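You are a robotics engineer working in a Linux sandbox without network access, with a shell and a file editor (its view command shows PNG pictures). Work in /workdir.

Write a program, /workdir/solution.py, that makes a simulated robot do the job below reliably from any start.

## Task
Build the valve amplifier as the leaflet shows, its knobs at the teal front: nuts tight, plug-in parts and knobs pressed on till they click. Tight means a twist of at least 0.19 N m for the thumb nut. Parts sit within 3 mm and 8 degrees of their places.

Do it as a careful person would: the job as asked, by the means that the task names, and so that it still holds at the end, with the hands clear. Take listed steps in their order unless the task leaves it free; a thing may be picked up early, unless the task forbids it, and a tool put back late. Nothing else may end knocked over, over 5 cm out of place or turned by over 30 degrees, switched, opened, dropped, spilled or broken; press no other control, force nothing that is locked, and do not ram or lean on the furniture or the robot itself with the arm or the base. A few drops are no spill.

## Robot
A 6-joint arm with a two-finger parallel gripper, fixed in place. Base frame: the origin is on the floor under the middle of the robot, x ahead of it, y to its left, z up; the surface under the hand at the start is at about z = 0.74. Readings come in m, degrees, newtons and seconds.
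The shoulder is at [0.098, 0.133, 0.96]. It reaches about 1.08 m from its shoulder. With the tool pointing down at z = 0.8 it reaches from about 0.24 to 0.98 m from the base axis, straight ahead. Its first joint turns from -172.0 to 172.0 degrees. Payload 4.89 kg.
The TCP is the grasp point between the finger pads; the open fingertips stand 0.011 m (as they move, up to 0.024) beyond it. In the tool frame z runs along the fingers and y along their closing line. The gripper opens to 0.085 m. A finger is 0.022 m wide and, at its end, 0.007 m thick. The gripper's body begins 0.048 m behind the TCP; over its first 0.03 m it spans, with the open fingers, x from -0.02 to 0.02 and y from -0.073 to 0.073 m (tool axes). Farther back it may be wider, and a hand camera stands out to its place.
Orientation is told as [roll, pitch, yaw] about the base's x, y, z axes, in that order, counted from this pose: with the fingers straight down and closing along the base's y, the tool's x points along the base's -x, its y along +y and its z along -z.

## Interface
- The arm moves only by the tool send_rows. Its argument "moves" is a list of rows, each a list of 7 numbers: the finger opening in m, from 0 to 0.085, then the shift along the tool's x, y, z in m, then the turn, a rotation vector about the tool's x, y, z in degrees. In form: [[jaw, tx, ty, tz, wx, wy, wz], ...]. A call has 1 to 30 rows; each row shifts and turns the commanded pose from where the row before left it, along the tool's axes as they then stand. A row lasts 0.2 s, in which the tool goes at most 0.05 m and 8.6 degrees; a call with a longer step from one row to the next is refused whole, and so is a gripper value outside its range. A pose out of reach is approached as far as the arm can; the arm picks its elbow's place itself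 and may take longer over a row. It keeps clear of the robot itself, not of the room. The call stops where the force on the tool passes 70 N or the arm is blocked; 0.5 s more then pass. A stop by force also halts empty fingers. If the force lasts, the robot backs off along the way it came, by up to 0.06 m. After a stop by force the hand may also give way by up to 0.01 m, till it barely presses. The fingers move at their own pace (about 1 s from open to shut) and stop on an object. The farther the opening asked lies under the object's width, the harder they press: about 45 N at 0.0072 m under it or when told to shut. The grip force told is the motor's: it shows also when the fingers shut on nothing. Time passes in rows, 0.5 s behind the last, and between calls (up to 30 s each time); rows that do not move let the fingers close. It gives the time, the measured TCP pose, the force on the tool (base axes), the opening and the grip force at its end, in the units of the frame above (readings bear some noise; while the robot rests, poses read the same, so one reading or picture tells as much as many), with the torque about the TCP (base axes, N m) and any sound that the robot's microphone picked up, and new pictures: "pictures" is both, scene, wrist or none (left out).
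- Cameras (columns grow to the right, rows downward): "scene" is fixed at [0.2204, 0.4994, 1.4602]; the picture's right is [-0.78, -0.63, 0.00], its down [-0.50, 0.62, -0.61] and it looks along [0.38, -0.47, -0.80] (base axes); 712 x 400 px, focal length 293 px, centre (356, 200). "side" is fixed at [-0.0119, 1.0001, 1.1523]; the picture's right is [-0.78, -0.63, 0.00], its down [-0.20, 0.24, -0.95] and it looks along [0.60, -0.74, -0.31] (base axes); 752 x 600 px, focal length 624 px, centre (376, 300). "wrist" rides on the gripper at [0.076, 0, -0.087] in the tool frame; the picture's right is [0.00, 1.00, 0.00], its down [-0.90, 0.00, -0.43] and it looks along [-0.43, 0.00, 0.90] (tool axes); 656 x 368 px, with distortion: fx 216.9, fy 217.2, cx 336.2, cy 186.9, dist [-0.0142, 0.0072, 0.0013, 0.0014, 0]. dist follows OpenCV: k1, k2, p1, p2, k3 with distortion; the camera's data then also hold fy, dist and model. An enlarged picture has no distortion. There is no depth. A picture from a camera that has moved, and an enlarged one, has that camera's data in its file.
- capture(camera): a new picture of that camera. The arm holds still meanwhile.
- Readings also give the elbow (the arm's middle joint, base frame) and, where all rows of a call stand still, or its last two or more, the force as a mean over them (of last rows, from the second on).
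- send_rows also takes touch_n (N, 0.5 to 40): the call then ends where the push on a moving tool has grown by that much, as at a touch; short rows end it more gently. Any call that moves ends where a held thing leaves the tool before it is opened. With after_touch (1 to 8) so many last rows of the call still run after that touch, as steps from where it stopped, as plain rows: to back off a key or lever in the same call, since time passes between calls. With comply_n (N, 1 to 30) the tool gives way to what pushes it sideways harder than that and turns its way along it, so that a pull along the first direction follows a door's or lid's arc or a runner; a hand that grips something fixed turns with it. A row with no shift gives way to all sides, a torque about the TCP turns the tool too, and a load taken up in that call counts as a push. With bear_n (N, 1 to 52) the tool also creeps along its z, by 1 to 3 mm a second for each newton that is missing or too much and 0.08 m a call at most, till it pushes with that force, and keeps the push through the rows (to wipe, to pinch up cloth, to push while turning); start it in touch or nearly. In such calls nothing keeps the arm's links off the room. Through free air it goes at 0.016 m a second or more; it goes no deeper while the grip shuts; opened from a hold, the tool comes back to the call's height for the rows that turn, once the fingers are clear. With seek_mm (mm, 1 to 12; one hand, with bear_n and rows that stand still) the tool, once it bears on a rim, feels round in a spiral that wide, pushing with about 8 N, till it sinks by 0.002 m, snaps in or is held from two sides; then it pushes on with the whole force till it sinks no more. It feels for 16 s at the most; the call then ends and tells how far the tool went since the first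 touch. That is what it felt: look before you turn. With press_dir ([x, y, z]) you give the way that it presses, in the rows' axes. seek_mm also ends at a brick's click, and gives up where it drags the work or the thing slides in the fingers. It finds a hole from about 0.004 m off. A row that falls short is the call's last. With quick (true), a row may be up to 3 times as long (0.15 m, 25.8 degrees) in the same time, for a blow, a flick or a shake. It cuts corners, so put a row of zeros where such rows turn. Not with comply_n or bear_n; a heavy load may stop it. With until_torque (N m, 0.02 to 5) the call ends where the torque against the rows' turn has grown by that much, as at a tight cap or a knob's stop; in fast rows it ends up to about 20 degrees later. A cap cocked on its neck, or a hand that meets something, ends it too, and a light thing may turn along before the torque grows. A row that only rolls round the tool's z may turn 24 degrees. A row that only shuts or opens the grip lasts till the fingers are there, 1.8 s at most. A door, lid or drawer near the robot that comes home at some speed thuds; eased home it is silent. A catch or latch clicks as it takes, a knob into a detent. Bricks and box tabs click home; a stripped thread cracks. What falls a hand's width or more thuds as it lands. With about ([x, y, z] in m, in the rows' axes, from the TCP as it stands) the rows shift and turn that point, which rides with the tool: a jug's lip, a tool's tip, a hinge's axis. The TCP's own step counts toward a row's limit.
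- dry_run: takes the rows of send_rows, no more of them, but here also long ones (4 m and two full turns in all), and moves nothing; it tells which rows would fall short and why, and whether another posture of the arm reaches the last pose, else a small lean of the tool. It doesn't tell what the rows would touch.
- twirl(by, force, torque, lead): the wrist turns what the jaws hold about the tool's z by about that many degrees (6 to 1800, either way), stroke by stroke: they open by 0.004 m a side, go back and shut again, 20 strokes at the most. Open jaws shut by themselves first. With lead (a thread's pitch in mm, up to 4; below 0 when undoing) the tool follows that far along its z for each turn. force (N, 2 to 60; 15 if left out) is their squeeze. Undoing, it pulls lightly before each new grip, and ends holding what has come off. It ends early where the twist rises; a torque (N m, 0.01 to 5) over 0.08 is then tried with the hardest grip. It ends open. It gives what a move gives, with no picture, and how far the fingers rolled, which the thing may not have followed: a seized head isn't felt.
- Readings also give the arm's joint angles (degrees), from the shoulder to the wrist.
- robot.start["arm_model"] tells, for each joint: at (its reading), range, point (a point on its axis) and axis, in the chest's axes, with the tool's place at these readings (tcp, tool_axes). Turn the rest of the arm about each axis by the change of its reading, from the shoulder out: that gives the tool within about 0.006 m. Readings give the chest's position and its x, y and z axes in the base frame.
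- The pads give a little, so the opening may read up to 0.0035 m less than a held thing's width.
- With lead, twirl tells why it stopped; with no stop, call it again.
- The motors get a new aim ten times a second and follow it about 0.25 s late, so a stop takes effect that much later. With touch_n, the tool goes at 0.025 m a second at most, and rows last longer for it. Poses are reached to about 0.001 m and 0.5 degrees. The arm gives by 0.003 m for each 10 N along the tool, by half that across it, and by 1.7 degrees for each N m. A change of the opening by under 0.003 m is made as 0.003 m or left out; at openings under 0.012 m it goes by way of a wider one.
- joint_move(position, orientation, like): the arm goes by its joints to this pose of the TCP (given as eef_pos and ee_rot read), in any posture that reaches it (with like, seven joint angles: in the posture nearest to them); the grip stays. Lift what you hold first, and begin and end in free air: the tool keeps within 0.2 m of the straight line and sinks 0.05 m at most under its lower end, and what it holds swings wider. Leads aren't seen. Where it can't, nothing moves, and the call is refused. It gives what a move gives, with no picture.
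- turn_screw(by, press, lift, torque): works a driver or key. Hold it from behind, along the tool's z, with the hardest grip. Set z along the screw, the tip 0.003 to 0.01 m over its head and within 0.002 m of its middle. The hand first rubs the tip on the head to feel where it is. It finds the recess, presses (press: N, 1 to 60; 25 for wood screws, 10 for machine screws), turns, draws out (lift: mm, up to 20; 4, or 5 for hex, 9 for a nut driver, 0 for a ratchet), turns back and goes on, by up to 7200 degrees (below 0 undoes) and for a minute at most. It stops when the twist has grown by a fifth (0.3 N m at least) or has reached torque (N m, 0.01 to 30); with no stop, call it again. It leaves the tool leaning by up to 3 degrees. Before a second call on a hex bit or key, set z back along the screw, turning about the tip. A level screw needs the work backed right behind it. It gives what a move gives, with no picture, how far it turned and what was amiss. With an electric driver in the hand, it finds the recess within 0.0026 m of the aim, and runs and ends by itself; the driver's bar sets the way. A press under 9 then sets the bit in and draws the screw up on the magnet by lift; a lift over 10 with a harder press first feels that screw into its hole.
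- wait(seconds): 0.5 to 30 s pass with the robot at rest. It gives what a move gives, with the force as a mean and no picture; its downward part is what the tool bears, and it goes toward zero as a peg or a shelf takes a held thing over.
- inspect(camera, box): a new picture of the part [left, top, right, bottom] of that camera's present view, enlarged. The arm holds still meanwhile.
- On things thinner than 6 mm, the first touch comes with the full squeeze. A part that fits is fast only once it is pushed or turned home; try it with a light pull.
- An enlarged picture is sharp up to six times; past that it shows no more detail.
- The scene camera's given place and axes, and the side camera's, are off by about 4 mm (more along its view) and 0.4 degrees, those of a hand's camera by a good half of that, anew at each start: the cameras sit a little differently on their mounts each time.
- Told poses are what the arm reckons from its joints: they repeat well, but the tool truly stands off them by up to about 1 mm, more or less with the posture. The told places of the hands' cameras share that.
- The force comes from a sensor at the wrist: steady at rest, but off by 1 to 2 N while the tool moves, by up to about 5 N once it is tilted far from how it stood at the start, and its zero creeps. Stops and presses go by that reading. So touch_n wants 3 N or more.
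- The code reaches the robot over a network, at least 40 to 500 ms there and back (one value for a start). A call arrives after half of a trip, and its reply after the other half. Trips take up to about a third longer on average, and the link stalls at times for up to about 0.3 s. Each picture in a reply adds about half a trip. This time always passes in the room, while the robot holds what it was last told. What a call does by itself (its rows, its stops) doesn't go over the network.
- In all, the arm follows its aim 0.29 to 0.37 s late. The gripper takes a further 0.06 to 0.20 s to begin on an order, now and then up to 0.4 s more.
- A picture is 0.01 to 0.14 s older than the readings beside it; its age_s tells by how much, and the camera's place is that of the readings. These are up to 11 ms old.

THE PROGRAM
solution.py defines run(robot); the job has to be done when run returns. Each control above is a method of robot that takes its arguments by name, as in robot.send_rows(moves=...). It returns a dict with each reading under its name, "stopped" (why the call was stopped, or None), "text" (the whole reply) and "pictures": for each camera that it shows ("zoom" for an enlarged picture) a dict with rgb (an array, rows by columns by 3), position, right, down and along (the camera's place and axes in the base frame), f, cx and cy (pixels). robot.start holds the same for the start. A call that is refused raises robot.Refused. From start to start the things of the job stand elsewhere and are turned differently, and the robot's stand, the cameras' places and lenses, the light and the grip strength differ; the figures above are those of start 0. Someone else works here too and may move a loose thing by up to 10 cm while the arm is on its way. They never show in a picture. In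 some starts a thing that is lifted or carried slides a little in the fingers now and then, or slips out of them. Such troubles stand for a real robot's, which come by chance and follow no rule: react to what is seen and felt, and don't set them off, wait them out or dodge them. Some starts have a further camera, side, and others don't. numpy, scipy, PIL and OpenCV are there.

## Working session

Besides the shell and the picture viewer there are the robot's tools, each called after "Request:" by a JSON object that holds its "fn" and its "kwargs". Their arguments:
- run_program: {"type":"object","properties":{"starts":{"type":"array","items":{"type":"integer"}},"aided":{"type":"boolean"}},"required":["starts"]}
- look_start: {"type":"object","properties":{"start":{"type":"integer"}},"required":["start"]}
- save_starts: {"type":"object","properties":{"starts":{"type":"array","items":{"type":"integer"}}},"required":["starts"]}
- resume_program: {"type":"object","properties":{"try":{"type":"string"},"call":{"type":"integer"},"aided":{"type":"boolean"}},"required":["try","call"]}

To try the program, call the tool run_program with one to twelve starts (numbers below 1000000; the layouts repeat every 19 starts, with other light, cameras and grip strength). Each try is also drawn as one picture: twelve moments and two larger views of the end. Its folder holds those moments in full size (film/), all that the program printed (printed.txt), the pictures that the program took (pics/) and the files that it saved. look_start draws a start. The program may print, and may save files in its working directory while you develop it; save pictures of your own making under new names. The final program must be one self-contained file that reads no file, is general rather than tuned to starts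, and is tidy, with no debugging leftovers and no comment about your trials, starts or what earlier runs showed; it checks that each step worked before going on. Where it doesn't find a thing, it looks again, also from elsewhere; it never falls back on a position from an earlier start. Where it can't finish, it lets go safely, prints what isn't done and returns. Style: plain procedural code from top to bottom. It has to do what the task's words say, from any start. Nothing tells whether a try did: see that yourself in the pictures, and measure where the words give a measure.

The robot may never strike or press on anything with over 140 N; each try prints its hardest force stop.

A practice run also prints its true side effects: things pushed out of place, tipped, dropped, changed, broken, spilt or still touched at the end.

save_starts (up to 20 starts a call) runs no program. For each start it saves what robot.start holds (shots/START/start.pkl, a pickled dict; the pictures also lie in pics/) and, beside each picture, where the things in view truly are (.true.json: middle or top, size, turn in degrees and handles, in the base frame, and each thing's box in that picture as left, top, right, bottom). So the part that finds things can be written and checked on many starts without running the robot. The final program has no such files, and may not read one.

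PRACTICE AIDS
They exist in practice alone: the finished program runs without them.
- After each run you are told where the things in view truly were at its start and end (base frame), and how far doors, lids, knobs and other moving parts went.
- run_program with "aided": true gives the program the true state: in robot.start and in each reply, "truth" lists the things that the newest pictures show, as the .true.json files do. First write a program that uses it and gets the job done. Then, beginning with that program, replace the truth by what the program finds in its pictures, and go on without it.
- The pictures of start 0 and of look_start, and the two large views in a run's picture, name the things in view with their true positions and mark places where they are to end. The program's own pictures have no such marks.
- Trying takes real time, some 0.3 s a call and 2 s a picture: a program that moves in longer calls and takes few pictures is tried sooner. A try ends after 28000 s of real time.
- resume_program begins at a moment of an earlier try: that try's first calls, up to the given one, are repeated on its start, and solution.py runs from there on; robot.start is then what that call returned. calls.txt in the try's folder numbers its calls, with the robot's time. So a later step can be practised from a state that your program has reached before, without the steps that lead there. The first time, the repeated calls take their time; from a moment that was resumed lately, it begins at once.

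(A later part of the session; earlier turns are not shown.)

```bash
cd /workdir; wc -l dev/p*.py; cat dev/p0_debug.py dev/p1_motion.py dev/p2_shapes.py
```

```text
   63 dev/p0_debug.py
  192 dev/p1_motion.py
   91 dev/p2_shapes.py
  139 dev/p3_fit.py
   75 dev/p4_parts.py
  315 dev/p5_plan.py
  341 dev/p6_find.py
  531 dev/p7_job.py
   11 dev/pp.py
 1758 total


# DEBUG BEGIN
import time
def _f(x):
    if isinstance(x, np.ndarray) and x.shape == (4, 4):
        return '<' + ' '.join(f'{v:.1f}' for v in x[:3, 3] * 1000) + '|' + ' '.join(f'{v:.1f}' for v in turn_of(x)) + '>'
    if isinstance(x, (np.ndarray, list, tuple)):
        return '[' + ' '.join(_f(v) for v in x) + ']'
    if isinstance(x, (float, np.floating)):
        return f'{x:.2f}' if abs(x) > 0.02 or x == 0 else f'{x:.4f}'
    return str(x)
def log(*a):
    with open('log.txt', 'a') as f:
        f.write(f"{S['reply'].get('clock', 0):6.0f} c{S.get('calls', 0)} " + ' '.join(_f(x) for x in a) + '\n')
    if a[0] in ('found', 'plan') and TRUTH and mounted():
        T = a[3] if a[0] == 'found' else min([t for t in S['things'] if t['kind'] == a[1] and t['seat'] is None], key=lambda t: t['known'] is False)['T']
        c = [t for l in TRUTH for t in l if a[1] in t['name']]
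        if c and a[0] == 'found':
            t = min(c[::-1], key=lambda t: round(np.linalg.norm(middle_of(a[1], T) - t['centre']), 3))
            log('  truth', (middle_of(a[1], T) - t['centre']) / MM, {k: t[k] for k in t if k not in ('name', 'box', 'handles')})
    if a[0] == 'trouble' and not isinstance(a[1], Trouble):
        import traceback
        log('EXC', traceback.format_exc())
    if a[0] in ('DONE', 'trouble'):
        import pickle
        pickle.dump({k: S[k] for k in S if k not in ('robot', 'reply', 'lens')}, open(f"S_{S.get('calls', 0)}.pkl", 'wb'))
def snap(name, view, items, others=()):
    S['snaps'] = S.get('snaps', 0) + 1
    im = np.clip(view['rgb'][..., ::-1] * 1.2, 0, 255).astype(np.uint8)
    for shape, T in items:
        p, w = visible_edges(shape, T, view, others)
        if len(p) == 0: continue
        n, o, s = find_edges(view, apply(T, p), w @ T[:3, :3].T, 1.0)
        for (u, v), oo, ss in zip(project(view, apply(T, p))[0], o, s):
            cv2.circle(im, (int(u * 16), int(v * 16)), 14, (0, 255, 255) if abs(oo) < 1.3 and ss > .5 else (255, 0, 255), -1, cv2.LINE_AA, 4)
    cv2.imwrite(f"d{S['reply'].get('clock', 0):04.0f}_{S['snaps']}_{name}.jpg", im[::-1, ::-1])
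def snap_face(face):
    S['snaps'] = S.get('snaps', 0) + 1
    cv2.imwrite(f"d{S['reply'].get('clock', 0):04.0f}_{S['snaps']}_face.jpg", np.clip(face[::-1] ** 2, 0, 255).astype(np.uint8))
INJECT = None
TRUTH = []
class _Count:
    def __init__(self, robot): self._r = robot
    def __getattr__(self, k):
        v = getattr(self._r, k)
        if k in ('start', 'Refused'): return v
        def call(**kw):
            r = INJECT(self._r, kw) if k == 'send_rows' and INJECT else v(**kw)
            if r.get('truth'): TRUTH.append(r['truth']); del TRUTH[:-14]
            S['calls'] = S.get('calls', 0) + 1
            odd = {q: r[q] for q in r if q not in ('eef_pos','ee_rot','contact_force','ft_torque','width','grip_force','joint angles','stopped','text','pictures','elbow','chest position','chest axes','truth','clock','mean force','fingers rolled','strokes') and not q.startswith(('joints allow','stopped in'))}
            if r.get('stopped') and 'changed by as much' not in r['stopped']: odd['stopped'] = r['stopped']
            if odd and k != 'inspect': log('   !', k, str(odd)[:400])
            return r
        return call
_run = run
def run(robot):
    try:
        _run(_Count(robot))
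    finally:
        log('cpu', time.process_time())
# DEBUG END
import functools
import itertools

import cv2
import numpy as np
from scipy import ndimage
from scipy.spatial.transform import Rotation

MM = 0.001
UP = np.array([0.0, 0.0, 1.0])
DOWN = np.diag([-1.0, 1.0, -1.0, 1.0])
OPEN = 0.085

S = {}


class Trouble(Exception):
    """A step did not go as expected and has to start anew."""


# ---------------------------------------------------------------- poses

def pose(position=(0, 0, 0), turn=(0, 0, 0)):
    """A 4x4 pose from a position and a rotation vector in degrees."""
    T = np.eye(4)
    T[:3, :3] = cv2.Rodrigues(np.radians(np.array(turn, float)))[0]
    T[:3, 3] = position
    return T


def turn_of(T):
    return Rotation.from_matrix(T[:3, :3]).as_rotvec(degrees=True)


def inv(T):
    return np.linalg.inv(T)


def apply(T, points):
    return np.asarray(points, float) @ T[:3, :3].T + T[:3, 3]


def at(T, position):
    T = T.copy()
    T[:3, 3] = position
    return T


def raised(T, height):
    return at(T, T[:3, 3] + height * UP)


def yawed(position, yaw):
    return pose(position, (0, 0, yaw))


def heading(vector):
    return np.degrees(np.arctan2(vector[1], vector[0]))


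def wrap(angle):
    return (angle + 180) % 360 - 180


def unit(vector):
    return vector / np.linalg.norm(vector, axis=-1, keepdims=True)


def hand_pose(position, yaw, lean=0.0):
    """Fingers down, the camera looking towards yaw; a lean swings the fingertips that way."""
    return yawed(position, yaw) @ pose(turn=(0, -lean, 0)) @ DOWN


# ---------------------------------------------------------------- the arm

def learn_arm(start):
    model = start['arm_model']
    point = np.array(model['point']) + start['chest position']
    side = np.array(model['axis'][1])
    flat = lambda v: np.linalg.norm(v - (v @ side) * side)
    S['shoulder'] = point[0]
    S['upper'], S['fore'] = flat(point[3] - point[1]), flat(point[4] - point[3])
    S['wrist'] = abs((point[6] - point[5]) @ model['axis'][5])
    S['offset'] = (point[6] - point[0]) @ side
    S['tool_length'] = (np.array(model['tcp']) - model['point'][5]) @ model['axis'][6]
    S['limits'] = np.array(model['range'])[[0, 1, 3, 4, 5, 6]]
    tool = np.eye(4)
    tool[:3, :3] = Rotation.from_matrix(np.array(start['chest axes']).T @ np.array(model['tool_axes']).T).as_matrix()
    tool[:3, 3] = start['eef_pos']
    S['mount'] = inv(tool) @ told_camera(start['pictures']['wrist'])
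    S['aim'], S['lens'] = tool, start['pictures']['wrist']


def solve_arm(T):
    """Joint angles for a tool pose and the points that the forearm and wrist pass through, or None."""
    z = T[:3, 2]
    centre = T[:3, 3] - S['tool_length'] * z - S['shoulder']
    radius = np.hypot(*centre[:2])
    if radius < S['offset'] + 0.1:
        return None
    q1 = np.arctan2(centre[1], centre[0]) - np.arcsin(S['offset'] / radius)
    out, side = np.array([np.cos(q1), np.sin(q1), 0]), np.array([-np.sin(q1), np.cos(q1), 0])
    link = unit(np.cross(z, side))
    wrist = centre - S['wrist'] * link
    a, b, u, v = S['upper'], S['fore'], wrist @ out, wrist[2]
    bend = (u * u + v * v - a * a - b * b) / (2 * a * b)
    if not -0.85 < bend < 0.975:
        return None
    q3 = np.arccos(bend)
    q2 = np.arctan2(u, v) - np.arctan2(b * np.sin(q3), a + b * bend)
    q = np.degrees([q1, q2, q3, q2 + q3 + np.arctan2(link[2], link @ out), np.arccos(side @ z),
                    np.arctan2(link @ T[:3, 1], -link @ T[:3, 0])])
    if np.any(q < S['limits'][:, 0] + 4) or np.any(q > S['limits'][:, 1] - 4) or abs(q[4] - 90) > 62:
        return None
    elbow, end = a * (np.sin(q2) * out + np.cos(q2) * UP), u * out + v * UP
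    chain = np.array([end + k * (elbow - end) for k in (0.45, 0.3, 0.15, 0)] + [(end + wrist) / 2, wrist, centre, centre + 0.07 * z])
    near_stand = (np.hypot(chain[:, 0], chain[:, 1]) < 0.29) & (chain[:, 2] < -0.03)
    near_mast = not -104 < q[0] < np.interp(q[1], (-20, -10, 0), (28, 80, 110))
    return None if near_stand.any() or near_mast else (q, chain + S['shoulder'])


def note(reply):
    """Keep the newest readings."""
    if 'eef_pos' in reply:
        S['reply'] = reply
        S['tool'] = np.eye(4)
        S['tool'][:3, :3] = Rotation.from_euler('xyz', reply['ee_rot'], degrees=True).as_matrix() @ DOWN[:3, :3]
        S['tool'][:3, 3] = reply['eef_pos']
        S['clicked'] = S.get('clicked') or any(word in str(reply.get('heard')) for word in ('snap', 'click'))
    return reply


def send(poses, jaw=None, **options):
    """Drive through the poses, one row for each, and keep track of the commanded pose."""
    S['jaw'] = S['jaw'] if jaw is None else float(np.clip(jaw, 0, OPEN))
    way = [S['aim']] + poses
    steps = [inv(A) @ B for A, B in zip(way, poses)]
    rows = [[S['jaw'], *np.round(step[:3, 3], 6).tolist(), *np.round(turn_of(step), 4).tolist()] for step in steps]
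    for first in range(0, len(rows), 30):
        reply = note(S['robot'].send_rows(moves=rows[first:first + 30], **options))
        if reply['stopped'] or 'out of reach' in reply['text']:
            break
    aim = way[-1]
    if reply['stopped'] or 'bear_n' in options:
        along = unit(way[-1][:3, 3] - way[0][:3, 3] + 1e-9 * aim[:3, 2])
        aim = at(aim, aim[:3, 3] + along * (along @ (S['tool'] - aim)[:3, 3]))
    miss = inv(aim) @ S['tool']
    if 'seek_mm' in options or np.linalg.norm(miss[:3, 3]) > 1.3 * MM or np.linalg.norm(turn_of(miss)) > 0.8:
        S['aim'] = S['tool']
    else:
        S['aim'] = aim @ pose(0.25 * miss[:3, 3], 0.25 * turn_of(miss))
    return reply


def between(A, B, step=0.04, turn=7.5):
    """Poses on the straight way from A to B."""
    rotation = turn_of(inv(A) @ B)
    shift = B[:3, 3] - A[:3, 3]
    n = int(max(1, np.ceil(np.linalg.norm(shift) / step), np.ceil(np.linalg.norm(rotation) / turn)))
    return [at(A @ pose(turn=rotation * k / n), A[:3, 3] + shift * k / n) for k in range(1, n + 1)]


def sweep(A, B, step=0.045):
    """Poses on an arc about the robot from A to B, turning the way that the wrist allows, or None."""
    ends = solve_arm(A), solve_arm(B)
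    if ends[1] is None:
        return None
    a, b = A[:3, 3] - S['shoulder'], B[:3, 3] - S['shoulder']
    swing = wrap(heading(b) - heading(a))
    change = B[:3, :3] @ A[:3, :3].T
    spin = np.degrees(np.arctan2(change[1, 0] - change[0, 1], change[0, 0] + change[1, 1]))
    if ends[0] is not None:
        spin += 360 * np.round(((ends[1][0] - ends[0][0]) @ [1, 0, 0, 0, 0, -1] - spin) / 360)
    rest = turn_of(inv(A) @ yawed((0, 0, 0), -spin) @ B)
    ra, rb = np.hypot(*a[:2]), np.hypot(*b[:2])
    length = np.linalg.norm([max(ra, rb) * np.radians(swing), rb - ra, b[2] - a[2]])
    n = int(max(1, np.ceil(length / step), np.ceil((abs(spin) + np.linalg.norm(rest)) / 8.3)))
    poses = []
    for t in np.arange(1, n + 1) / n:
        angle, radius = np.radians(heading(a) + t * swing), ra + t * (rb - ra)
        place = S['shoulder'] + [radius * np.cos(angle), radius * np.sin(angle), a[2] + t * (b[2] - a[2])]
        poses.append(at(yawed((0, 0, 0), t * spin) @ A @ pose(turn=t * rest), place))
    return poses


# ---------------------------------------------------------------- cameras

def told_camera(picture):
    T = np.eye(4)
    T[:3, :3] = Rotation.from_matrix(np.array([picture['right'], picture['down'], picture['along']]).T).as_matrix()
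    T[:3, 3] = picture['position']
    return T


# ---------------------------------------------------------------- shapes
# A shape is an array of upright prisms: form, x, y, bottom, top, half width, half depth.
# A prism without height is an outline drawn on a face. A bulb is a glass tube with a dome, and hides nothing.

BOX, ROD, BULB = range(3)


def box(x, y, bottom, top, width, depth):
    return [BOX, x * MM, y * MM, bottom * MM, top * MM, width * MM / 2, depth * MM / 2]


def rod(x, y, bottom, top, diameter, form=ROD):
    return [form] + box(x, y, bottom, top, diameter, diameter)[1:]


def edges(shape, spacing, eye=None):
    """Points on the edges of a shape and their directions; a rod's sides are its contours from the eye."""
    points, ways = [], []
    for form, x, y, bottom, top, a, b in shape:
        if form != BOX:
            n = max(12, int(2 * np.pi * a / spacing))
            angle = np.arange(n) * 2 * np.pi / n
            rim, way = a * np.c_[np.cos(angle), np.sin(angle)], np.c_[-np.sin(angle), np.cos(angle)]
            if eye is None:
                posts = rim[::max(1, n // 8)]
            else:
                angle = np.arctan2(eye[1] - y, eye[0] - x) + np.arccos(min(1, a / np.hypot(eye[0] - x, eye[1] - y))) * np.array([-1, 1])
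                posts = a * np.c_[np.cos(angle), np.sin(angle)]
        else:
            posts = np.array([[-a, -b], [a, -b], [a, b], [-a, b]])
            sides = np.roll(posts, -1, 0) - posts
            counts = np.maximum(2, (np.abs(sides).max(1) / spacing).astype(int))
            rim = np.vstack([p + np.outer((np.arange(n) + 0.5) / n, s) for p, s, n in zip(posts, sides, counts)])
            way = np.repeat(unit(sides), counts, 0)
        if form == BULB and eye is not None:
            sight = unit(eye - (x, y, top))
            across = unit(np.cross(sight, UP) + 1e-9)
            plane = np.array([across, np.cross(sight, across)])
            dome = rim @ plane + sight * a * a / np.linalg.norm(eye - (x, y, top))
            points.append(dome[dome[:, 2] > 0] + (x, y, top))
            ways.append((way @ plane)[dome[:, 2] > 0])
        for z in {bottom} if form == BULB else {bottom, top}:
            points.append(np.c_[rim + (x, y), np.full(len(rim), z)])
            ways.append(np.c_[way, np.zeros(len(rim))])
        levels = np.linspace(bottom, top, int((top - bottom) / spacing) + 2)
        levels = levels if eye is None else levels[1:-1]
        points.append(np.c_[np.tile(posts + (x, y), (len(levels), 1)), np.repeat(levels, len(posts))])
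        ways.append(np.tile(UP, (len(levels) * len(posts), 1)))
    return np.vstack(points), np.vstack(ways)


def distance(shape, points):
    """How far each point is outside the shape."""
    is_round, x, y, bottom, top, a, b = shape.T[:, :, None]
    u, v = np.abs(points[:, 0] - x), np.abs(points[:, 1] - y)
    u, v = np.where(is_round, np.hypot(u, v), u) - a, np.where(is_round, -1, v - b)
    w = np.maximum(bottom - points[:, 2], points[:, 2] - top)
    outside = np.sqrt(np.maximum(u, 0) ** 2 + np.maximum(v, 0) ** 2 + np.maximum(w, 0) ** 2)
    return (outside + np.minimum(np.maximum(np.maximum(u, v), w), 0)).min(0)


def hidden(shape, points, eye, margin=-0.2 * MM):
    """Which points the shape, grown by the margin, hides from the eye."""
    is_round, x, y, bottom, top, a, b = shape[(shape[:, 4] - shape[:, 3] > -2 * margin) & (shape[:, 0] != BULB)].T[:, :, None]
    ray = eye - points + 1e-9
    u, v = points[:, 0] - x, points[:, 1] - y
    enter, leave = 0.0, 1.0
    for low, high, k in ((-a - u, a - u, 0), (-b - v, b - v, 1), (bottom - points[:, 2], top - points[:, 2], 2)):
        one, other = (low - margin) / ray[:, k], (high + margin) / ray[:, k]
        enter, leave = np.maximum(enter, np.minimum(one, other)), np.minimum(leave, np.maximum(one, other))
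    t = np.clip(-(u * ray[:, 0] + v * ray[:, 1]) / (ray[:, 0] ** 2 + ray[:, 1] ** 2), enter, leave)
    through = np.hypot(u + t * ray[:, 0], v + t * ray[:, 1]) < a + margin
    return ((enter < leave) & (through | (is_round == 0))).any(0)


def fingertip(opening):
    """How far the fingertips stand beyond the grasp point."""
    return np.sqrt(0.0575 ** 2 - (opening / 2 - 0.0055) ** 2) - 0.033


def hand_shape(opening):
    """The gripper in the tool frame, pads first."""
    tip, gap = fingertip(opening) / MM, opening / MM / 2
    fingers = [box(0, side * (gap + thick / 2), tip - start, tip - end, wide, thick)
               for wide, thick, start, end in ((22, 7, 38, 0), (15, 14, 38, 6), (22, 21, 38, 26), (28, 34, 58, 38))
               for side in (-1, 1)]
    return np.array(fingers + [box(0, 0, -60, -47, 36, 2 * min(gap + 46, 76)), box(0, 0, -95, -60, 40, 2 * min(gap + 56, 74)),
                               rod(0, 0, -175, -100, 84), box(-43, 0, -119, -81, 25, 35), box(81, 0, -115, -81, 35, 32),
                               box(50, 0, -126, -100, 30, 14)])
```

```bash
cd /workdir; cat dev/p3_fit.py dev/p4_parts.py
```

```text
# ---------------------------------------------------------------- fitting shapes to pictures

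def camera_of(view):
    return view['told'] @ S['twist'] if view['on_hand'] else view['told']


def project(view, points):
    """Pixels and depths of points in the base frame."""
    local = apply(inv(camera_of(view)), points)
    depth = np.maximum(local[..., 2:], 1e-3)
    return local[..., :2] / depth * view['f'] + view['centre'], depth[..., 0]


def locate(view, pixels, height):
    """The points at this height that the pixels show."""
    camera = camera_of(view)
    flat = (np.asarray(pixels, float) - view['centre']) / view['f']
    ray = np.concatenate([flat, np.ones_like(flat[..., :1])], -1) @ camera[:3, :3].T
    return camera[:3, 3] + ray * (height - camera[2, 3]) / np.minimum(ray[..., 2:], -1e-3)


def sample(image, pixels):
    pixels = np.asarray(pixels, np.float32)
    grid = pixels if pixels.ndim == 3 else pixels[None]
    return cv2.remap(image, grid, None, cv2.INTER_LINEAR, borderMode=cv2.BORDER_REPLICATE).reshape(pixels.shape[:-1] + image.shape[2:])


def in_sight(view, points, others=(), border=3):
    """Which points are inside the picture and hidden neither by the hand nor by the other things."""
    pixels, depth = project(view, points)
    seen = (depth > 0.02) & np.all((pixels > border) & (pixels < np.array(view['rgb'].shape[1::-1]) - 1 - border), 1)
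    eye = camera_of(view)[:3, 3]
    for shape, T in [(hand_shape(view['opening'])[:10], view['tool']), *others]:
        seen[seen] = ~hidden(shape, apply(inv(T), points[seen]), apply(inv(T), eye), 0.6 * MM)
    return seen


def visible_edges(shape, T, view, others=(), pixels_apart=5):
    eye = apply(inv(T), camera_of(view)[:3, 3])
    points, ways = edges(shape, pixels_apart * np.linalg.norm(eye) / view['f'], eye)
    keep = ~hidden(shape, points, eye) & in_sight(view, apply(T, points), others)
    return points[keep], ways[keep]


def normals(view, points, ways):
    """The directions in the picture that cross edges at these points."""
    return unit(project(view, points + 1e-4 * ways)[0] - project(view, points)[0] + 1e-9)[:, ::-1] * (1, -1)


def find_edges(view, points, ways, reach):
    """For each edge point the nearest clear edge of the picture: its normal, offset and strength."""
    pixels, normal = project(view, points)[0], normals(view, points, ways)
    along = normal[:, ::-1] * (-1, 1)
    steps = np.arange(-np.ceil(2 * reach) - 2, np.ceil(2 * reach) + 2.1, 0.5)
    line = pixels[:, None] + steps[:, None] * normal[:, None]
    profile = sum(sample(view['smooth'], line + k * along[:, None]) for k in (-2, 0, 2)) / 3
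    slope = np.linalg.norm(profile[:, 2:] - profile[:, :-2], axis=2)
    before, here, after = slope[:, :-2], slope[:, 1:-1], slope[:, 2:]
    strength = np.where((here >= before) & (here > after), here ** 2 / (here ** 2 + (2.5 * view['grain']) ** 2), 0)
    offset = steps[2:-2] + 0.25 * (before - after) / np.minimum(before - 2 * here + after, -1e-6)
    best = (np.arange(len(points)), (strength * here ** 0.25 * np.exp(-0.5 * (steps[2:-2] / reach) ** 2)).argmax(1))
    return normal, np.where(strength[best] > 0, offset[best], 99), strength[best]


def slide_onto_edges(shape, T, views, reach, others):
    """From a grid of level shifts and turns, the pose in which a shape's edges best meet those of the pictures."""
    steps = np.linspace(-reach, reach, 2 * int(reach / (0.5 * MM)) + 1)
    shifts = np.array(list(itertools.product(steps, steps, [0])))
    middle = pose(apply(T, outline(shape.tobytes())[1]))
    turned = [middle @ yawed((0, 0, 0), yaw) @ inv(middle) @ T for yaw in np.linspace(-9, 9, 7)]
    merit = np.tile(-0.03 * np.linalg.norm(shifts, axis=1) / reach, (len(turned), 1))
    for view in views:
        points, ways = visible_edges(shape, T, view, others)
        points, ways = points[::len(points) // 150 + 1], ways[::len(points) // 150 + 1]
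        for row, U in zip(merit, turned if len(points) else []):
            pixels, depth = project(view, apply(U, points) + shifts[:, None])
            across = normals(view, apply(U, points), ways @ U[:3, :3].T) * max(1, 0.35 * MM * view['f'] / depth.mean())
            contrast = ((sample(view['smooth'], pixels + across) - sample(view['smooth'], pixels - across)) ** 2).sum(2)
            row += (contrast / (contrast + (8 * view['grain']) ** 2)).mean(1)
    turn, shift = np.unravel_index(merit.argmax(), merit.shape)
    return pose(shifts[shift]) @ turned[turn]


def fit(shape, T, views, slack, reach=3 * MM, others=(), pivot=None, calibrate=False):
    """Move a shape till its edges lie on those of the pictures. Gives the pose and the share of edges found.

    slack tells how far it may go along (mm) and about (degrees) the axes of the pivot, which else is level and
    lies in its middle. With calibrate, the hand camera's place on its mount is corrected too.
    """
    pivot = inv(T) @ (pose(apply(T, outline(shape.tobytes())[1])) if pivot is None else pivot)
    prior = np.diag((np.r_[slack, np.zeros(6)] + 1e-4) ** -2.0)
    if calibrate:
        prior[6:, 6:] = S['certainty']
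    scale = np.tile(np.repeat([MM, np.pi / 180], 3), 2)
    moved, score = np.zeros(12), 0.0
    for shrink in (1, 1, 0.7, 0.5, 0.35, 0.25, 0.15, 0.1, 0, 0, 0):
        if shrink in (1, 0.25):
            seen = [visible_edges(shape, T, view, others) for view in views]
        lhs, rhs, found = prior.copy(), -prior @ moved, []
        for view, (points, ways) in zip(views, seen):
            if len(points) < 8:
                continue
            local_from_shape = inv(camera_of(view)) @ T
            local = apply(local_from_shape, points)
            width = max(1.0, shrink * reach * view['f'] / np.median(local[:, 2]))
            normal, offset, strength = find_edges(view, apply(T, points), ways @ T[:3, :3].T, width)
            push = np.c_[normal, -(normal * local[:, :2]).sum(1) / local[:, 2]] * view['f'] / local[:, 2:]
            own = push @ (local_from_shape @ pivot)[:3, :3]
            jacobian = np.c_[own, np.cross(apply(inv(pivot), points), own), -push, -np.cross(local, push)] * scale
            weight = strength * np.maximum(0, 1 - (offset / (2 * width)) ** 2) ** 2 / (4 * width ** 2)
            lhs += jacobian.T @ (jacobian * weight[:, None])
            rhs += jacobian.T @ (weight * offset)
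            found.append(strength * (np.abs(offset) < 1.3))
        if not found:
            return T, 0.0
        step = np.linalg.solve(lhs, rhs)
        moved += step
        T = T @ pivot @ pose(step[:3] * MM, step[3:6]) @ inv(pivot)
        if calibrate:
            S['twist'] = S['twist'] @ pose(step[6:9] * MM, step[9:])
        score = np.concatenate(found).mean()
    if calibrate:
        S['certainty'] = np.linalg.inv(np.linalg.inv(lhs)[6:, 6:])
    return T, score


def make_view(picture, on_hand):
    """A picture without distortion, with what fitting needs."""
    rgb = picture['rgb']
    if 'dist' in picture:
        lens = lambda fy: np.array([[picture['f'], 0, picture['cx']], [0, fy, picture['cy']], [0, 0, 1]])
        rgb = cv2.undistort(rgb, lens(picture['fy']), np.array(picture['dist']), None, lens(picture['f']))
    smooth = cv2.GaussianBlur(np.sqrt(rgb.astype(np.float32) + 10), (0, 0), 0.8)
    told = told_camera(picture)
    return {'rgb': rgb, 'smooth': smooth, 'grain': np.median(np.linalg.norm(np.diff(smooth, axis=1), axis=2)) + 0.02,
            'f': picture['f'], 'centre': np.array([picture['cx'], picture['cy']]), 'told': told, 'on_hand': on_hand,
            'tool': told @ inv(S['mount']) if on_hand else S['tool'], 'opening': S['reply']['width']}


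# ---------------------------------------------------------------- the kit (mm; the front is towards -y)

STUDS = [(-81, -48), (81, -48), (-81, 48), (81, 48)]
SHAFTS = [(-36, -39), (0, -39), (36, -39)]
SOCKETS = [(-25, -1), (25, -1)]
CANS = [(-50, 33), (50, 33)]
FRAMES = {'transformer': (0, 37, 42, 30), 'relay': (-65, -9, 20, 27), 'regulator': (65, -9, 16, 30)}

SHAPE = {kind: np.array(prisms) for kind, prisms in {
    'chassis': [box(0, 0, 0, 16.2, 188.3, 122.5), box(0, -63.2, 1.5, 10.5, 190, 3.2)]
               + [rod(x, y, *size) for x, y in STUDS for size in ((16.2, 22.5, 10), (22.5, 69.7, 5.7), (71, 71, 4))],
    'board': [box(0, 0, -1.7, -0.3, 179.6, 115.6)]
             + [rod(x, y, 0, 0, 8.2) for x, y in STUDS]
             + [rod(x, y, *size) for x, y in CANS for size in ((0, 5, 27.6), (5, 5, 22.8))]
             + [box(x, y, low, 5, w + rim, d + rim) for x, y, w, d in FRAMES.values() for low, rim in ((0, 5.6), (5, 0.8))]
             + [rod(x, y, *size) for x, y in SOCKETS for size in ((0, 21, 26.8), (21, 21, 23))]
             + [box(x, y, 0, 9.5, 16, 16) for x, y in SHAFTS]
             + [rod(x, y, *size) for x, y in SHAFTS for size in ((9.5, 48.3, 6), (49.5, 49.5, 4.2))],
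    'plate': [box(0, 0, -3, -0.25, 189.65, 123.8), box(0, 31.6, 0, 18, 55, 15.4), box(0, -59, 0, 0, 186, 3.2)]
             + [rod(x, y, 0, 0, size) for places, size in ((STUDS, 7.4), (SHAFTS, 9), (SOCKETS, 26)) for x, y in places],
    'capacitor': [rod(0, 0, 0, 28.1, 21.7), rod(0, 0, 18.5, 21.5, 21.95)],
    'transformer': [box(0, 0, 0.8, 27.7, 41.1, 29.1), box(0, -0.2, 28.5, 28.5, 34, 22)],
    'regulator': [box(0, 0, 0.2, 8.9, 15.6, 29.6), box(0, 0, 9, 29, 4, 28.4)]
                 + [box(0, y, 9, 29, 15.8, 1.4) for y in np.linspace(-14.2, 14.2, 8)],
    'relay': [box(0, 0, 0.3, 25.7, 19.4, 26.6)],
    'sleeve': [rod(0, 0, 0.4, 34, 15), rod(0, 0, 34, 34, 6.8)],
    'nut': [rod(0, 0, 4.2, 13.6, 24.4), rod(0, 0, 13.6, 13.6, 6.8), rod(0, 0, 0, 0, 14)],
    'knob': [rod(0, 0, 1.2, 15.4, 21), rod(0, 0, 16.6, 16.6, 18.6), rod(0, 0, 0.3, 0.3, 8.6)],
    'valve': [rod(0, 0, 8, 53, 21.9, BULB), rod(0, 0, 17.7, 18.3, 19), rod(0, 0, 46.3, 46.9, 19), rod(0, 0, 55.5, 55.5, 15.5),
              rod(0, 0, 64, 68.2, 3.1)],
    'holder': [box(0, 0, 0.6, 21.5, 89.6, 35.6), rod(-27, 0, 21.5, 21.5, 23.3), rod(27, 0, 21.5, 21.5, 23.3)]
              + [rod(x, 0, 22, 59, 22) for x in (-27, 27)],
    'leaflet': [box(0, 153.5, -2, 0, 429, 307)],
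    'hem': [box(0, 0, 0, 12, 424, 10)],
    'rest': [box(-50, 0, 0, 15, 14, 92), box(50, 0, 0, 15, 14, 92), box(0, 0, 0, 15, 90, 18)],
}.items()}
SOLID = {kind: shape[shape[:, 4] > shape[:, 3]] for kind, shape in SHAPE.items()}
SOLID.update({kind: np.array([prism]) for kind, prism in {
    'capacitor': rod(0, 0, 0, 28.5, 22), 'transformer': box(0, 0, 0, 28, 42, 30), 'regulator': box(0, 0, 0, 29, 16, 30),
    'relay': box(0, 0, 0, 26, 20, 27), 'sleeve': rod(0, 0, 0, 34, 15), 'nut': rod(0, 0, 0, 13.6, 24.4),
    'knob': rod(0, 0, 0, 16.5, 21), 'valve': rod(0, 0, 0, 68, 22), 'holder': box(0, 0, 0, 21.5, 90, 36)}.items()})

COUNT = {'chassis': 1, 'board': 1, 'plate': 1, 'holder': 1, 'capacitor': 2, 'transformer': 1, 'regulator': 1, 'relay': 1,
         'sleeve': 4, 'nut': 4, 'knob': 3, 'valve': 2}
BIG = ('chassis', 'board', 'plate')
UPRIGHT, ON_SIDE, ON_END, UPSIDE_DOWN = (0, 0, 0), (0, 90, 0), (90, 0, 0), (180, 0, 0)
# The ways in which a part may rest, the likeliest first.
ATTITUDES = {kind: [UPRIGHT] for kind in COUNT} | {
    'capacitor': [ON_SIDE, UPRIGHT], 'transformer': [UPRIGHT, ON_SIDE], 'regulator': [ON_SIDE, UPRIGHT],
    'relay': [ON_SIDE, UPRIGHT], 'sleeve': [UPRIGHT, ON_SIDE], 'nut': [UPRIGHT, UPSIDE_DOWN, ON_SIDE],
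    'knob': [UPRIGHT, UPSIDE_DOWN, ON_SIDE], 'valve': [ON_SIDE, UPRIGHT]}
BLOCKS = ('transformer', 'regulator', 'relay')
ROUND = ('capacitor', 'sleeve', 'nut', 'knob', 'valve')

# Where a part is held: x, y and height of the fingertips, and its widths along x and y there.
GRIP = {
    'board': [(x, y, tip, 26.8, 26.8) for x, y in SOCKETS for tip in (7, 12)] + [(*SHAFTS[k], 27, 6, 6) for k in (0, 2)],
    'plate': [(0, 32, 3, 56, 16)],
    'capacitor': [(0, 0, 12, 22, 22)], 'transformer': [(0, 0, 11, 42, 30)], 'regulator': [(0, 0, 15, 16, 28.5)],
    'relay': [(0, 0, 13, 20, 27)], 'sleeve': [(0, 0, 17, 15, 15)], 'nut': [(0, 0, 3.5, 24.4, 24.4)],
    'knob': [(0, 0, 4, 21, 21)], 'valve': [(0, 0, 40, 22, 22)],
}

# The leaflet's steps: each part and its seat on the chassis.
STEPS = ([('board', 0, 0, 25)] + [('capacitor', x, y, 25) for x, y in CANS]
         + [(kind, *FRAMES[kind][:2], 25) for kind in BLOCKS]
         + [('sleeve', x, y, 25) for x, y in STUDS] + [('plate', 0, 0, 62)] + [('nut', x, y, 61) for x, y in STUDS]
         + [('valve', x, y, 25) for x, y in SOCKETS] + [('knob', x, y, 63) for x, y in SHAFTS])
CLICKING = ('capacitor', 'transformer', 'regulator', 'relay', 'valve', 'knob')
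# How high above its seat a part is brought, and below what height it has surely entered.
FITS = {'board': (62, 2.5), 'capacitor': (40, 4.3), 'transformer': (40, 4), 'regulator': (40, 4), 'relay': (40, 4),
        'sleeve': (60, 3), 'plate': (30, 2.5), 'nut': (25, 11), 'valve': (52, 8), 'knob': (30, 7)}
NUT_TORQUE = 0.26
```

```bash
cd /workdir; cat dev/p5_plan.py
```

```text
# ---------------------------------------------------------------- keeping clear

@functools.lru_cache(500)
def outline(key):
    """Points on the edges of a shape, the middle of these and their greatest distance from it."""
    points = edges(np.frombuffer(key).reshape(-1, 7), 4 * MM)[0]
    middle = (points.min(0) + points.max(0)) / 2
    return points, middle, np.linalg.norm(points - middle, axis=1).max()


def gap(shape, T, others):
    """The least distance from a shape to the others, up to 30 mm."""
    points, middle, radius = outline(shape.tobytes())
    least, back = 30 * MM, inv(T)
    for other, U in others:
        theirs, centre, size = outline(other.tobytes())
        relative = back @ U
        if distance(shape, apply(relative, [centre]))[0] < size + least:
            mine = apply(inv(relative), points)
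            mine = mine[np.linalg.norm(mine - centre, axis=1) < size + least]
            least = min(least, distance(shape, apply(relative, theirs)).min(), distance(other, mine).min(initial=1))
    return least


def lowest(shape, T):
    """How high the lowest point of a shape is above the table."""
    return apply(T, outline(shape.tobytes())[0])[:, 2].min() - S['table']


def standing(*left_out):
    """All that stands on the table."""
    return [(SOLID[t['kind']], t['T']) for t in S['things'] if all(t is not o for o in left_out)] + S['clutter'] + S['rests']


def arm_room(T, others):
    """The room round the forearm and wrist; below zero where the pose can't be taken."""
    arm = solve_arm(T)
    if arm is None:
        return -1.0
    return min([(arm[1][:, 2] - S['table']).min()] + [distance(shape, apply(inv(U), arm[1])).min() for shape, U in others]) - 0.085


def room(T, opening, others):
    """The room round the hand and arm in a pose."""
    links = arm_room(T, others)
    if links < 0:
        return links
    hand = hand_shape(round(opening, 4))
    return min(links, lowest(hand[2:], T) - 2 * MM, gap(hand[:6], T, others), gap(hand[6:], T, others) - 4 * MM)


def moving_bodies():
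    """The hand and what it holds, in the tool frame."""
    if S['held'] is None:
        return [(hand_shape(OPEN), np.eye(4))]
    return [(hand_shape(round(S['width'], 3)), np.eye(4)), (SOLID[S['held']['kind']], S['grip'])]


def route(A, B):
    """Poses that rise from A, swing over everything and come down to B, or None."""
    bodies, others = moving_bodies(), standing(S['held'])
    near = np.linalg.norm((A - B)[:2, 3]) < 0.02 and np.linalg.norm(turn_of(inv(A) @ B)) < 10
    for height in (0.0, 0.05, 0.07, 0.1, 0.14, 0.2, 0.3)[0 if near else 1 if S['held'] else 3:]:
        ends = [raised(T, max(0, height - min(lowest(shape, T @ G) for shape, G in bodies))) for T in (A, B)]
        way = sweep(*ends)
        if way is None or any(arm_room(P, others) < -0.01 for P in way):
            continue
        checked = [P for one, other in zip([ends[0]] + way, way) for P in between(one, other, 0.02, 10)]
        if all(min(gap(shape, P @ G, others), lowest(shape, P @ G)) > (0.003 if near else 0.015) for P in checked for shape, G in bodies):
            return between(A, ends[0]) + way + between(ends[1], B)
    return None


def move(poses, jaw=None, **options):
    """Drive through the poses; it is trouble if the part in the hand is lost or something is in the way."""
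    reply = send(poses, None if S['held'] else jaw, **options)
    if S['held'] and (reply['width'] < max(S['width'] - 5 * MM, S['width'] / 3) or 'left the tool' in str(reply['stopped'])):
        thing, S['held'] = S['held'], None
        thing['T'] = S['tool'] @ S['grip']
        send([S['aim']], S['width'] + 8 * MM)
        forget(thing)
        raise Trouble(f"the {thing['kind']} slipped out of the fingers")
    if reply['stopped'] and not options:
        raise Trouble('the move was stopped: ' + reply['stopped'])
    return reply


def arrived(T):
    return np.linalg.norm((S['tool'] - T)[:3, 3]) < 4 * MM


def detour(A, B):
    """A route by way of a pose nearer to the robot, or None."""
    for radius, height in ((0.55, 0.25), (0.65, 0.3)):
        outward = heading(A[:3, 3] + B[:3, 3] - 2 * S['shoulder'])
        via = hand_pose(apply(yawed((*S['shoulder'][:2], S['table']), outward), (radius, 0, height)), outward)
        if (first := route(A, via)) and (second := route(via, B)):
            return first + second
    return None


def travel(goal, jaw=None):
    """Go to a pose over the top of things."""
    way = route(S['aim'], goal) or detour(S['aim'], goal)
    if way is None:
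        raise Trouble('there is no free way')
    move(way, jaw)
    if not arrived(goal):
        raise Trouble('the arm fell short of its aim')


def forget(thing):
    """The thing is no longer where it was thought to be."""
    S['things'] = [other for other in S['things'] if other is not thing]
    S['lost'][thing['kind']] = middle_of(thing['kind'], thing['T'])
    S['refuted'].append(thing)


# ---------------------------------------------------------------- looking

def look(point, size):
    """An enlarged wrist picture of what lies within size of a point."""
    lens = S['lens']
    local = apply(inv(S['tool'] @ S['mount'] @ S['twist']), point)
    middle = local[:2] / local[2] * lens['f'] + (lens['cx'], lens['cy'])
    frame = np.array(lens['rgb'].shape[1::-1])
    half = np.minimum(max(45, size * lens['f'] / local[2]), frame / 2)
    middle = np.clip(middle, half, frame - half)
    reply = S['robot'].inspect(camera='wrist', box=[int(v) for v in (*(middle - half), *(middle + half))])
    S['looks'] += 1
    change = inv(S['tool'] @ S['mount']) @ told_camera(reply['pictures']['zoom'])
    S['mount'] = S['mount'] @ pose(change[:3, 3] / S['looks'], turn_of(change) / S['looks'])
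    return make_view(reply['pictures']['zoom'], True)


def look_at(thing, margin=15 * MM):
    points, middle, radius = outline(SOLID[thing['kind']].tobytes())
    return look(apply(thing['T'], middle), radius + margin)


def viewpoint(point, yaw, lean, height, slant=20):
    """The hand's pose that puts the camera this high above a point, which then lies slant degrees off the tool's z."""
    T = hand_pose((0, 0, 0), yaw, lean)
    ray = T[:3, :3] @ (-np.sin(np.radians(slant)), 0, np.cos(np.radians(slant)))
    return at(T, point + ray * height / ray[2] - (T @ S['mount'])[:3, 3])


def go_to_see(point, poses, others):
    """Go to the first of the poses that can be taken and from which the point is in sight."""
    for T in poses:
        eye = (T @ S['mount'])[:3, 3]
        blocked = any(hidden(shape, apply(inv(U), point[None]), apply(inv(U), eye))[0] for shape, U in others)
        if not blocked and room(T, OPEN, standing()) > 8 * MM and (way := route(S['aim'], T)):
            move(way, OPEN)
            if arrived(T):
                return True
    return False


def views_of(thing, turns, height, margin=15 * MM):
    """Pictures of a thing with the hand turned in these ways, as far as the arm can get there."""
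    point, views = middle_of(thing['kind'], thing['T']), []
    outward = heading(point - S['shoulder'])
    for turn, lean in turns:
        poses = [viewpoint(point, outward + turn, lean, height), viewpoint(point, outward + turn / 2, 15, height + 0.04),
                 viewpoint(point, outward + turn / 6, 30, height), viewpoint(point, outward + turn / 10, 45, height)]
        if thing['seat'] is None and go_to_see(point, poses, standing(thing)) or go_to_see(point, poses, []):
            views.append(look_at(thing, margin))
    if not views:
        if thing['seat'] is None:
            forget(thing)
        raise Trouble(f"no view of the {thing['kind']} is within reach")
    return views


# ---------------------------------------------------------------- choosing grasps

def spare():
    """How much wider than a part the fingers open, and the room that they must keep from other things."""
    return (4 * MM, 0.3 * MM) if S['cramped'] else (10 * MM, 1.5 * MM)


def upright(T):
    return squared_up(T) == UPRIGHT


def squared_up(T):
    """The turn that lays a part on the face on which it lies most nearly."""
    axis = np.abs(T[2, :3]).argmax()
    return {0: (0, -90 * np.sign(T[2, 0]), 0), 1: (90 * np.sign(T[2, 1]), 0, 0), 2: UPRIGHT if T[2, 2] > 0 else UPSIDE_DOWN}[axis]


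def grasps(kind, T, leans):
    """Ways to hold a part as it lies: the hand's pose in the part's frame and the width."""
    for x, y, tip, *widths in GRIP[kind]:
        top = SOLID[kind][:, 4].max()
        if upright(T):
            angles = range(0, 360, 15 if kind in ROUND else 10 if kind == 'board' else 90)
            ways = [(yawed((0, 0, 0), a)[:3, 0], widths[a // 90 % 2]) for a in angles]
            up, point = UP, np.array([x, y, tip + 7]) * MM
        else:
            up, point = np.round(pose(turn=squared_up(T))[2, :3]), np.array([0, 0, top / 2])
            sizes = (*np.multiply(widths, MM), top)
            ways = [(sign * np.eye(3)[k], sizes[k] / MM) for k in range(3) for sign in (-1, 1) if up[k] == 0]
        shifts = [(x * MM, 0, -z * MM) for x in (0, -5, 5, -10, 10) for z in (0, 4)] if S['cramped'] else [(0, 0, 0)]
        for (closing, width), lean, shift in itertools.product(ways, leans, shifts):
            G = np.eye(4)
            G[:3, :3] = np.array([np.cross(up, closing), closing, -up]).T
            G = at(G, point) @ pose(shift, (0, lean, 0)) @ pose((0, 0, 7 * MM - fingertip(width * MM)))
            yield G, width * MM


def clear_of_floor(kind, G, width, T, goal):
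    """Shift a grasp so that the pads stay above what the part rests on. At the goal, a nut may fall the last bit."""
    for attitude, margin in ((T, 2.2 * MM), (goal, -1.5 * MM if kind == 'nut' and not upright(goal) else 2.2 * MM)):
        up = np.round(pose(turn=squared_up(attitude))[2, :3])
        pads = apply(G, outline(hand_shape(round(width, 4))[:2].tobytes())[0])
        floor = (outline(SOLID[kind].tobytes())[0] @ up).min() if kind not in BIG else 0
        G = at(G, G[:3, 3] + up * max(0, floor + margin - (pads @ up).min()))
    return G


def bite(kind, G, width):
    """How far the pads reach past a small part's axis."""
    bottom, top = SHAPE[kind][0, 3:5] if kind in ROUND else SOLID[kind][0, 3:5] + (5 * MM, -5 * MM)
    x, _, z = apply(inv(G), np.linspace(bottom + MM, top - MM, 20)[:, None] * UP).T
    return np.minimum(11 * MM - np.abs(x), fingertip(width) - z).max()


def roomy_grasps(thing, T, goal, leans):
    """The grasps with room for the hand, for a part that lies at T and is to end the same way up as the goal."""
    kind, others, (wider, least) = thing['kind'], standing(thing), spare()
    for G, width in grasps(kind, T, leans):
        G = clear_of_floor(kind, G, width, T, goal)
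        if abs((goal @ G)[2, 1]) < 0.2 and (goal @ G)[2, 2] < -0.5 and solve_arm(raised(T @ G, 0.1)):
            own = gap(hand_shape(round(width + wider, 4)), T @ G, [(SOLID[kind], T)]) if kind in BIG else 1
            if own > least and (free := min(room(T @ G, width + wider, others), 2 * own)) > least:
                yield G, width, free


def turning(T):
    """How far the wrist is turned from its middle in a pose, from 0 to 1."""
    return abs(wrap(heading(T[:3, 1]) - 90 - heading(T[:3, 3] - S['shoulder']))) / 180


def plan(thing, goals, leans):
    """The best grasp that takes a part to one of the goals, which come with a cost each: grasp, width and goal."""
    T, others, options = thing['T'], standing(thing), []
    for G, width, free in roomy_grasps(thing, T, goals[0][0], leans) if goals else []:
        effort = 12 * MM / free + 20 * width + 200 * (T @ G)[2, 3] + S['doubt'] * S['dice'].random() + 0.2 * turning(T @ G)
        options += [(cost + effort + 8 * (2 + (T @ G)[2, 2] + (goal @ G)[2, 2]) + 0.2 * turning(goal @ G), G, width, goal)
                    for goal, cost in goals]
    best, rooms = (np.inf,), {}
    for cost, G, width, goal in sorted(options, key=lambda option: option[0]):
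        if cost + 0.4 > best[0]:
            break
        key = np.round(goal @ G + 1e-6, 3).tobytes(), width
        if key not in rooms:
            rooms[key] = room(goal @ G, width + 4 * MM, others) if solve_arm(raised(goal @ G, 0.09)) else -1
        if rooms[key] > 1.5 * MM and cost + 12 * MM / rooms[key] < best[0]:
            best = cost + 12 * MM / rooms[key], G, width, goal
    return best[1:] or None


def free_poses(thing, turn, near, step=20):
    """Poses on the bare table, well within reach, in which a thing can rest turned so; each with a cost."""
    kind, others = thing['kind'], standing(thing)
    corner, bare = S['bare']
    need = 0.07 if kind in BIG else 0.04
    spots = np.argwhere(bare[::8, ::8] > need) * 8 * CELL + corner
    spots = np.c_[spots, np.full(len(spots), S['table'])]
    clear = np.min([distance(shape, apply(inv(U), spots + 0.01 * UP)) for shape, U in others], 0)
    radius = np.linalg.norm((spots - S['shoulder'])[:, :2], axis=1)
    costs = 4 * np.linalg.norm(spots - near, axis=1) + 0.04 / np.clip(clear - need + 0.02, 0.01, 0.08) + 3 * np.abs(radius - 0.6)
    rest, rim = resting(kind, turn), outline(SOLID[kind][:1].tobytes())[0]
    goals, taken = [], []
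    for k in np.argsort(costs):
        if clear[k] > need and 0.36 < radius[k] < 0.86 and all(np.linalg.norm(spots[k] - spot) > 0.06 for spot in taken):
            poses = [yawed(spots[k], yaw) @ rest for yaw in range(0, 360, step)]
            if kind in BIG:
                on_table = lambda T: ndimage.map_coordinates(bare, ((apply(T, rim)[:, :2] - corner) / CELL).T, order=0).min() > 0
                poses = [T for T in poses if on_table(T) and gap(SOLID[kind], T, others) > 8 * MM]
            cost = costs[k] + S['doubt'] * S['dice'].random()
            goals += [(T, cost) for T in poses]
            taken += [spots[k]] if poses else []
        if len(taken) == 12:
            break
    return goals


def next_move(thing, seat):
    """Grasp, width, goal and whether that is the seat; if not, it is a pose on the table that brings the part nearer to it."""
    kind, T = thing['kind'], thing['T']
    slight, tipping = (-15, 15, -23, 23, -30, 30), (-55, -45, -35, 35, 45, 55)
    any_lean = (0, *slight, -37, 37, -45, 45)
    on_table = lambda turn, step=20: free_poses(thing, turn, (T[:3, 3] + seat[:3, 3]) / 2, step)
    if upright(T):
        turns = range(0, 360, 15) if kind in ROUND else (0, 180) if kind == 'regulator' else (0,)
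        seats = [(seat @ yawed((0, 0, 0), turn), 0) for turn in turns]
        seats = seats if kind in BIG or T[2, 2] > 0.985 else []
        direct = plan(thing, seats, (0, *slight) if kind in BIG else (0,))
        aside = None if direct else plan(thing, on_table(UPRIGHT), any_lean)
        direct = direct or (None if aside else plan(thing, seats, any_lean))
    elif squared_up(T) == UPSIDE_DOWN:
        direct, aside = None, (plan(thing, on_table(ON_SIDE), tipping) or plan(thing, on_table(ON_END), tipping)
                               or plan(thing, on_table(UPSIDE_DOWN), any_lean))
    else:
        direct, aside = None, plan(thing, on_table(UPRIGHT), tipping)
        if not aside:
            inward = [(goal, cost) for goal, cost in on_table(squared_up(T), 30) if goal[:3, 2] @ unit(S['shoulder'] - goal[:3, 3]) > 0]
            aside = plan(thing, [(goal, cost) for goal, cost in inward if any(
                free > 6 * MM for _, _, free in roomy_grasps(thing, goal, seat, (-45, 45)))], any_lean)
    return (*direct, True) if direct else (*aside, False) if aside else None
```

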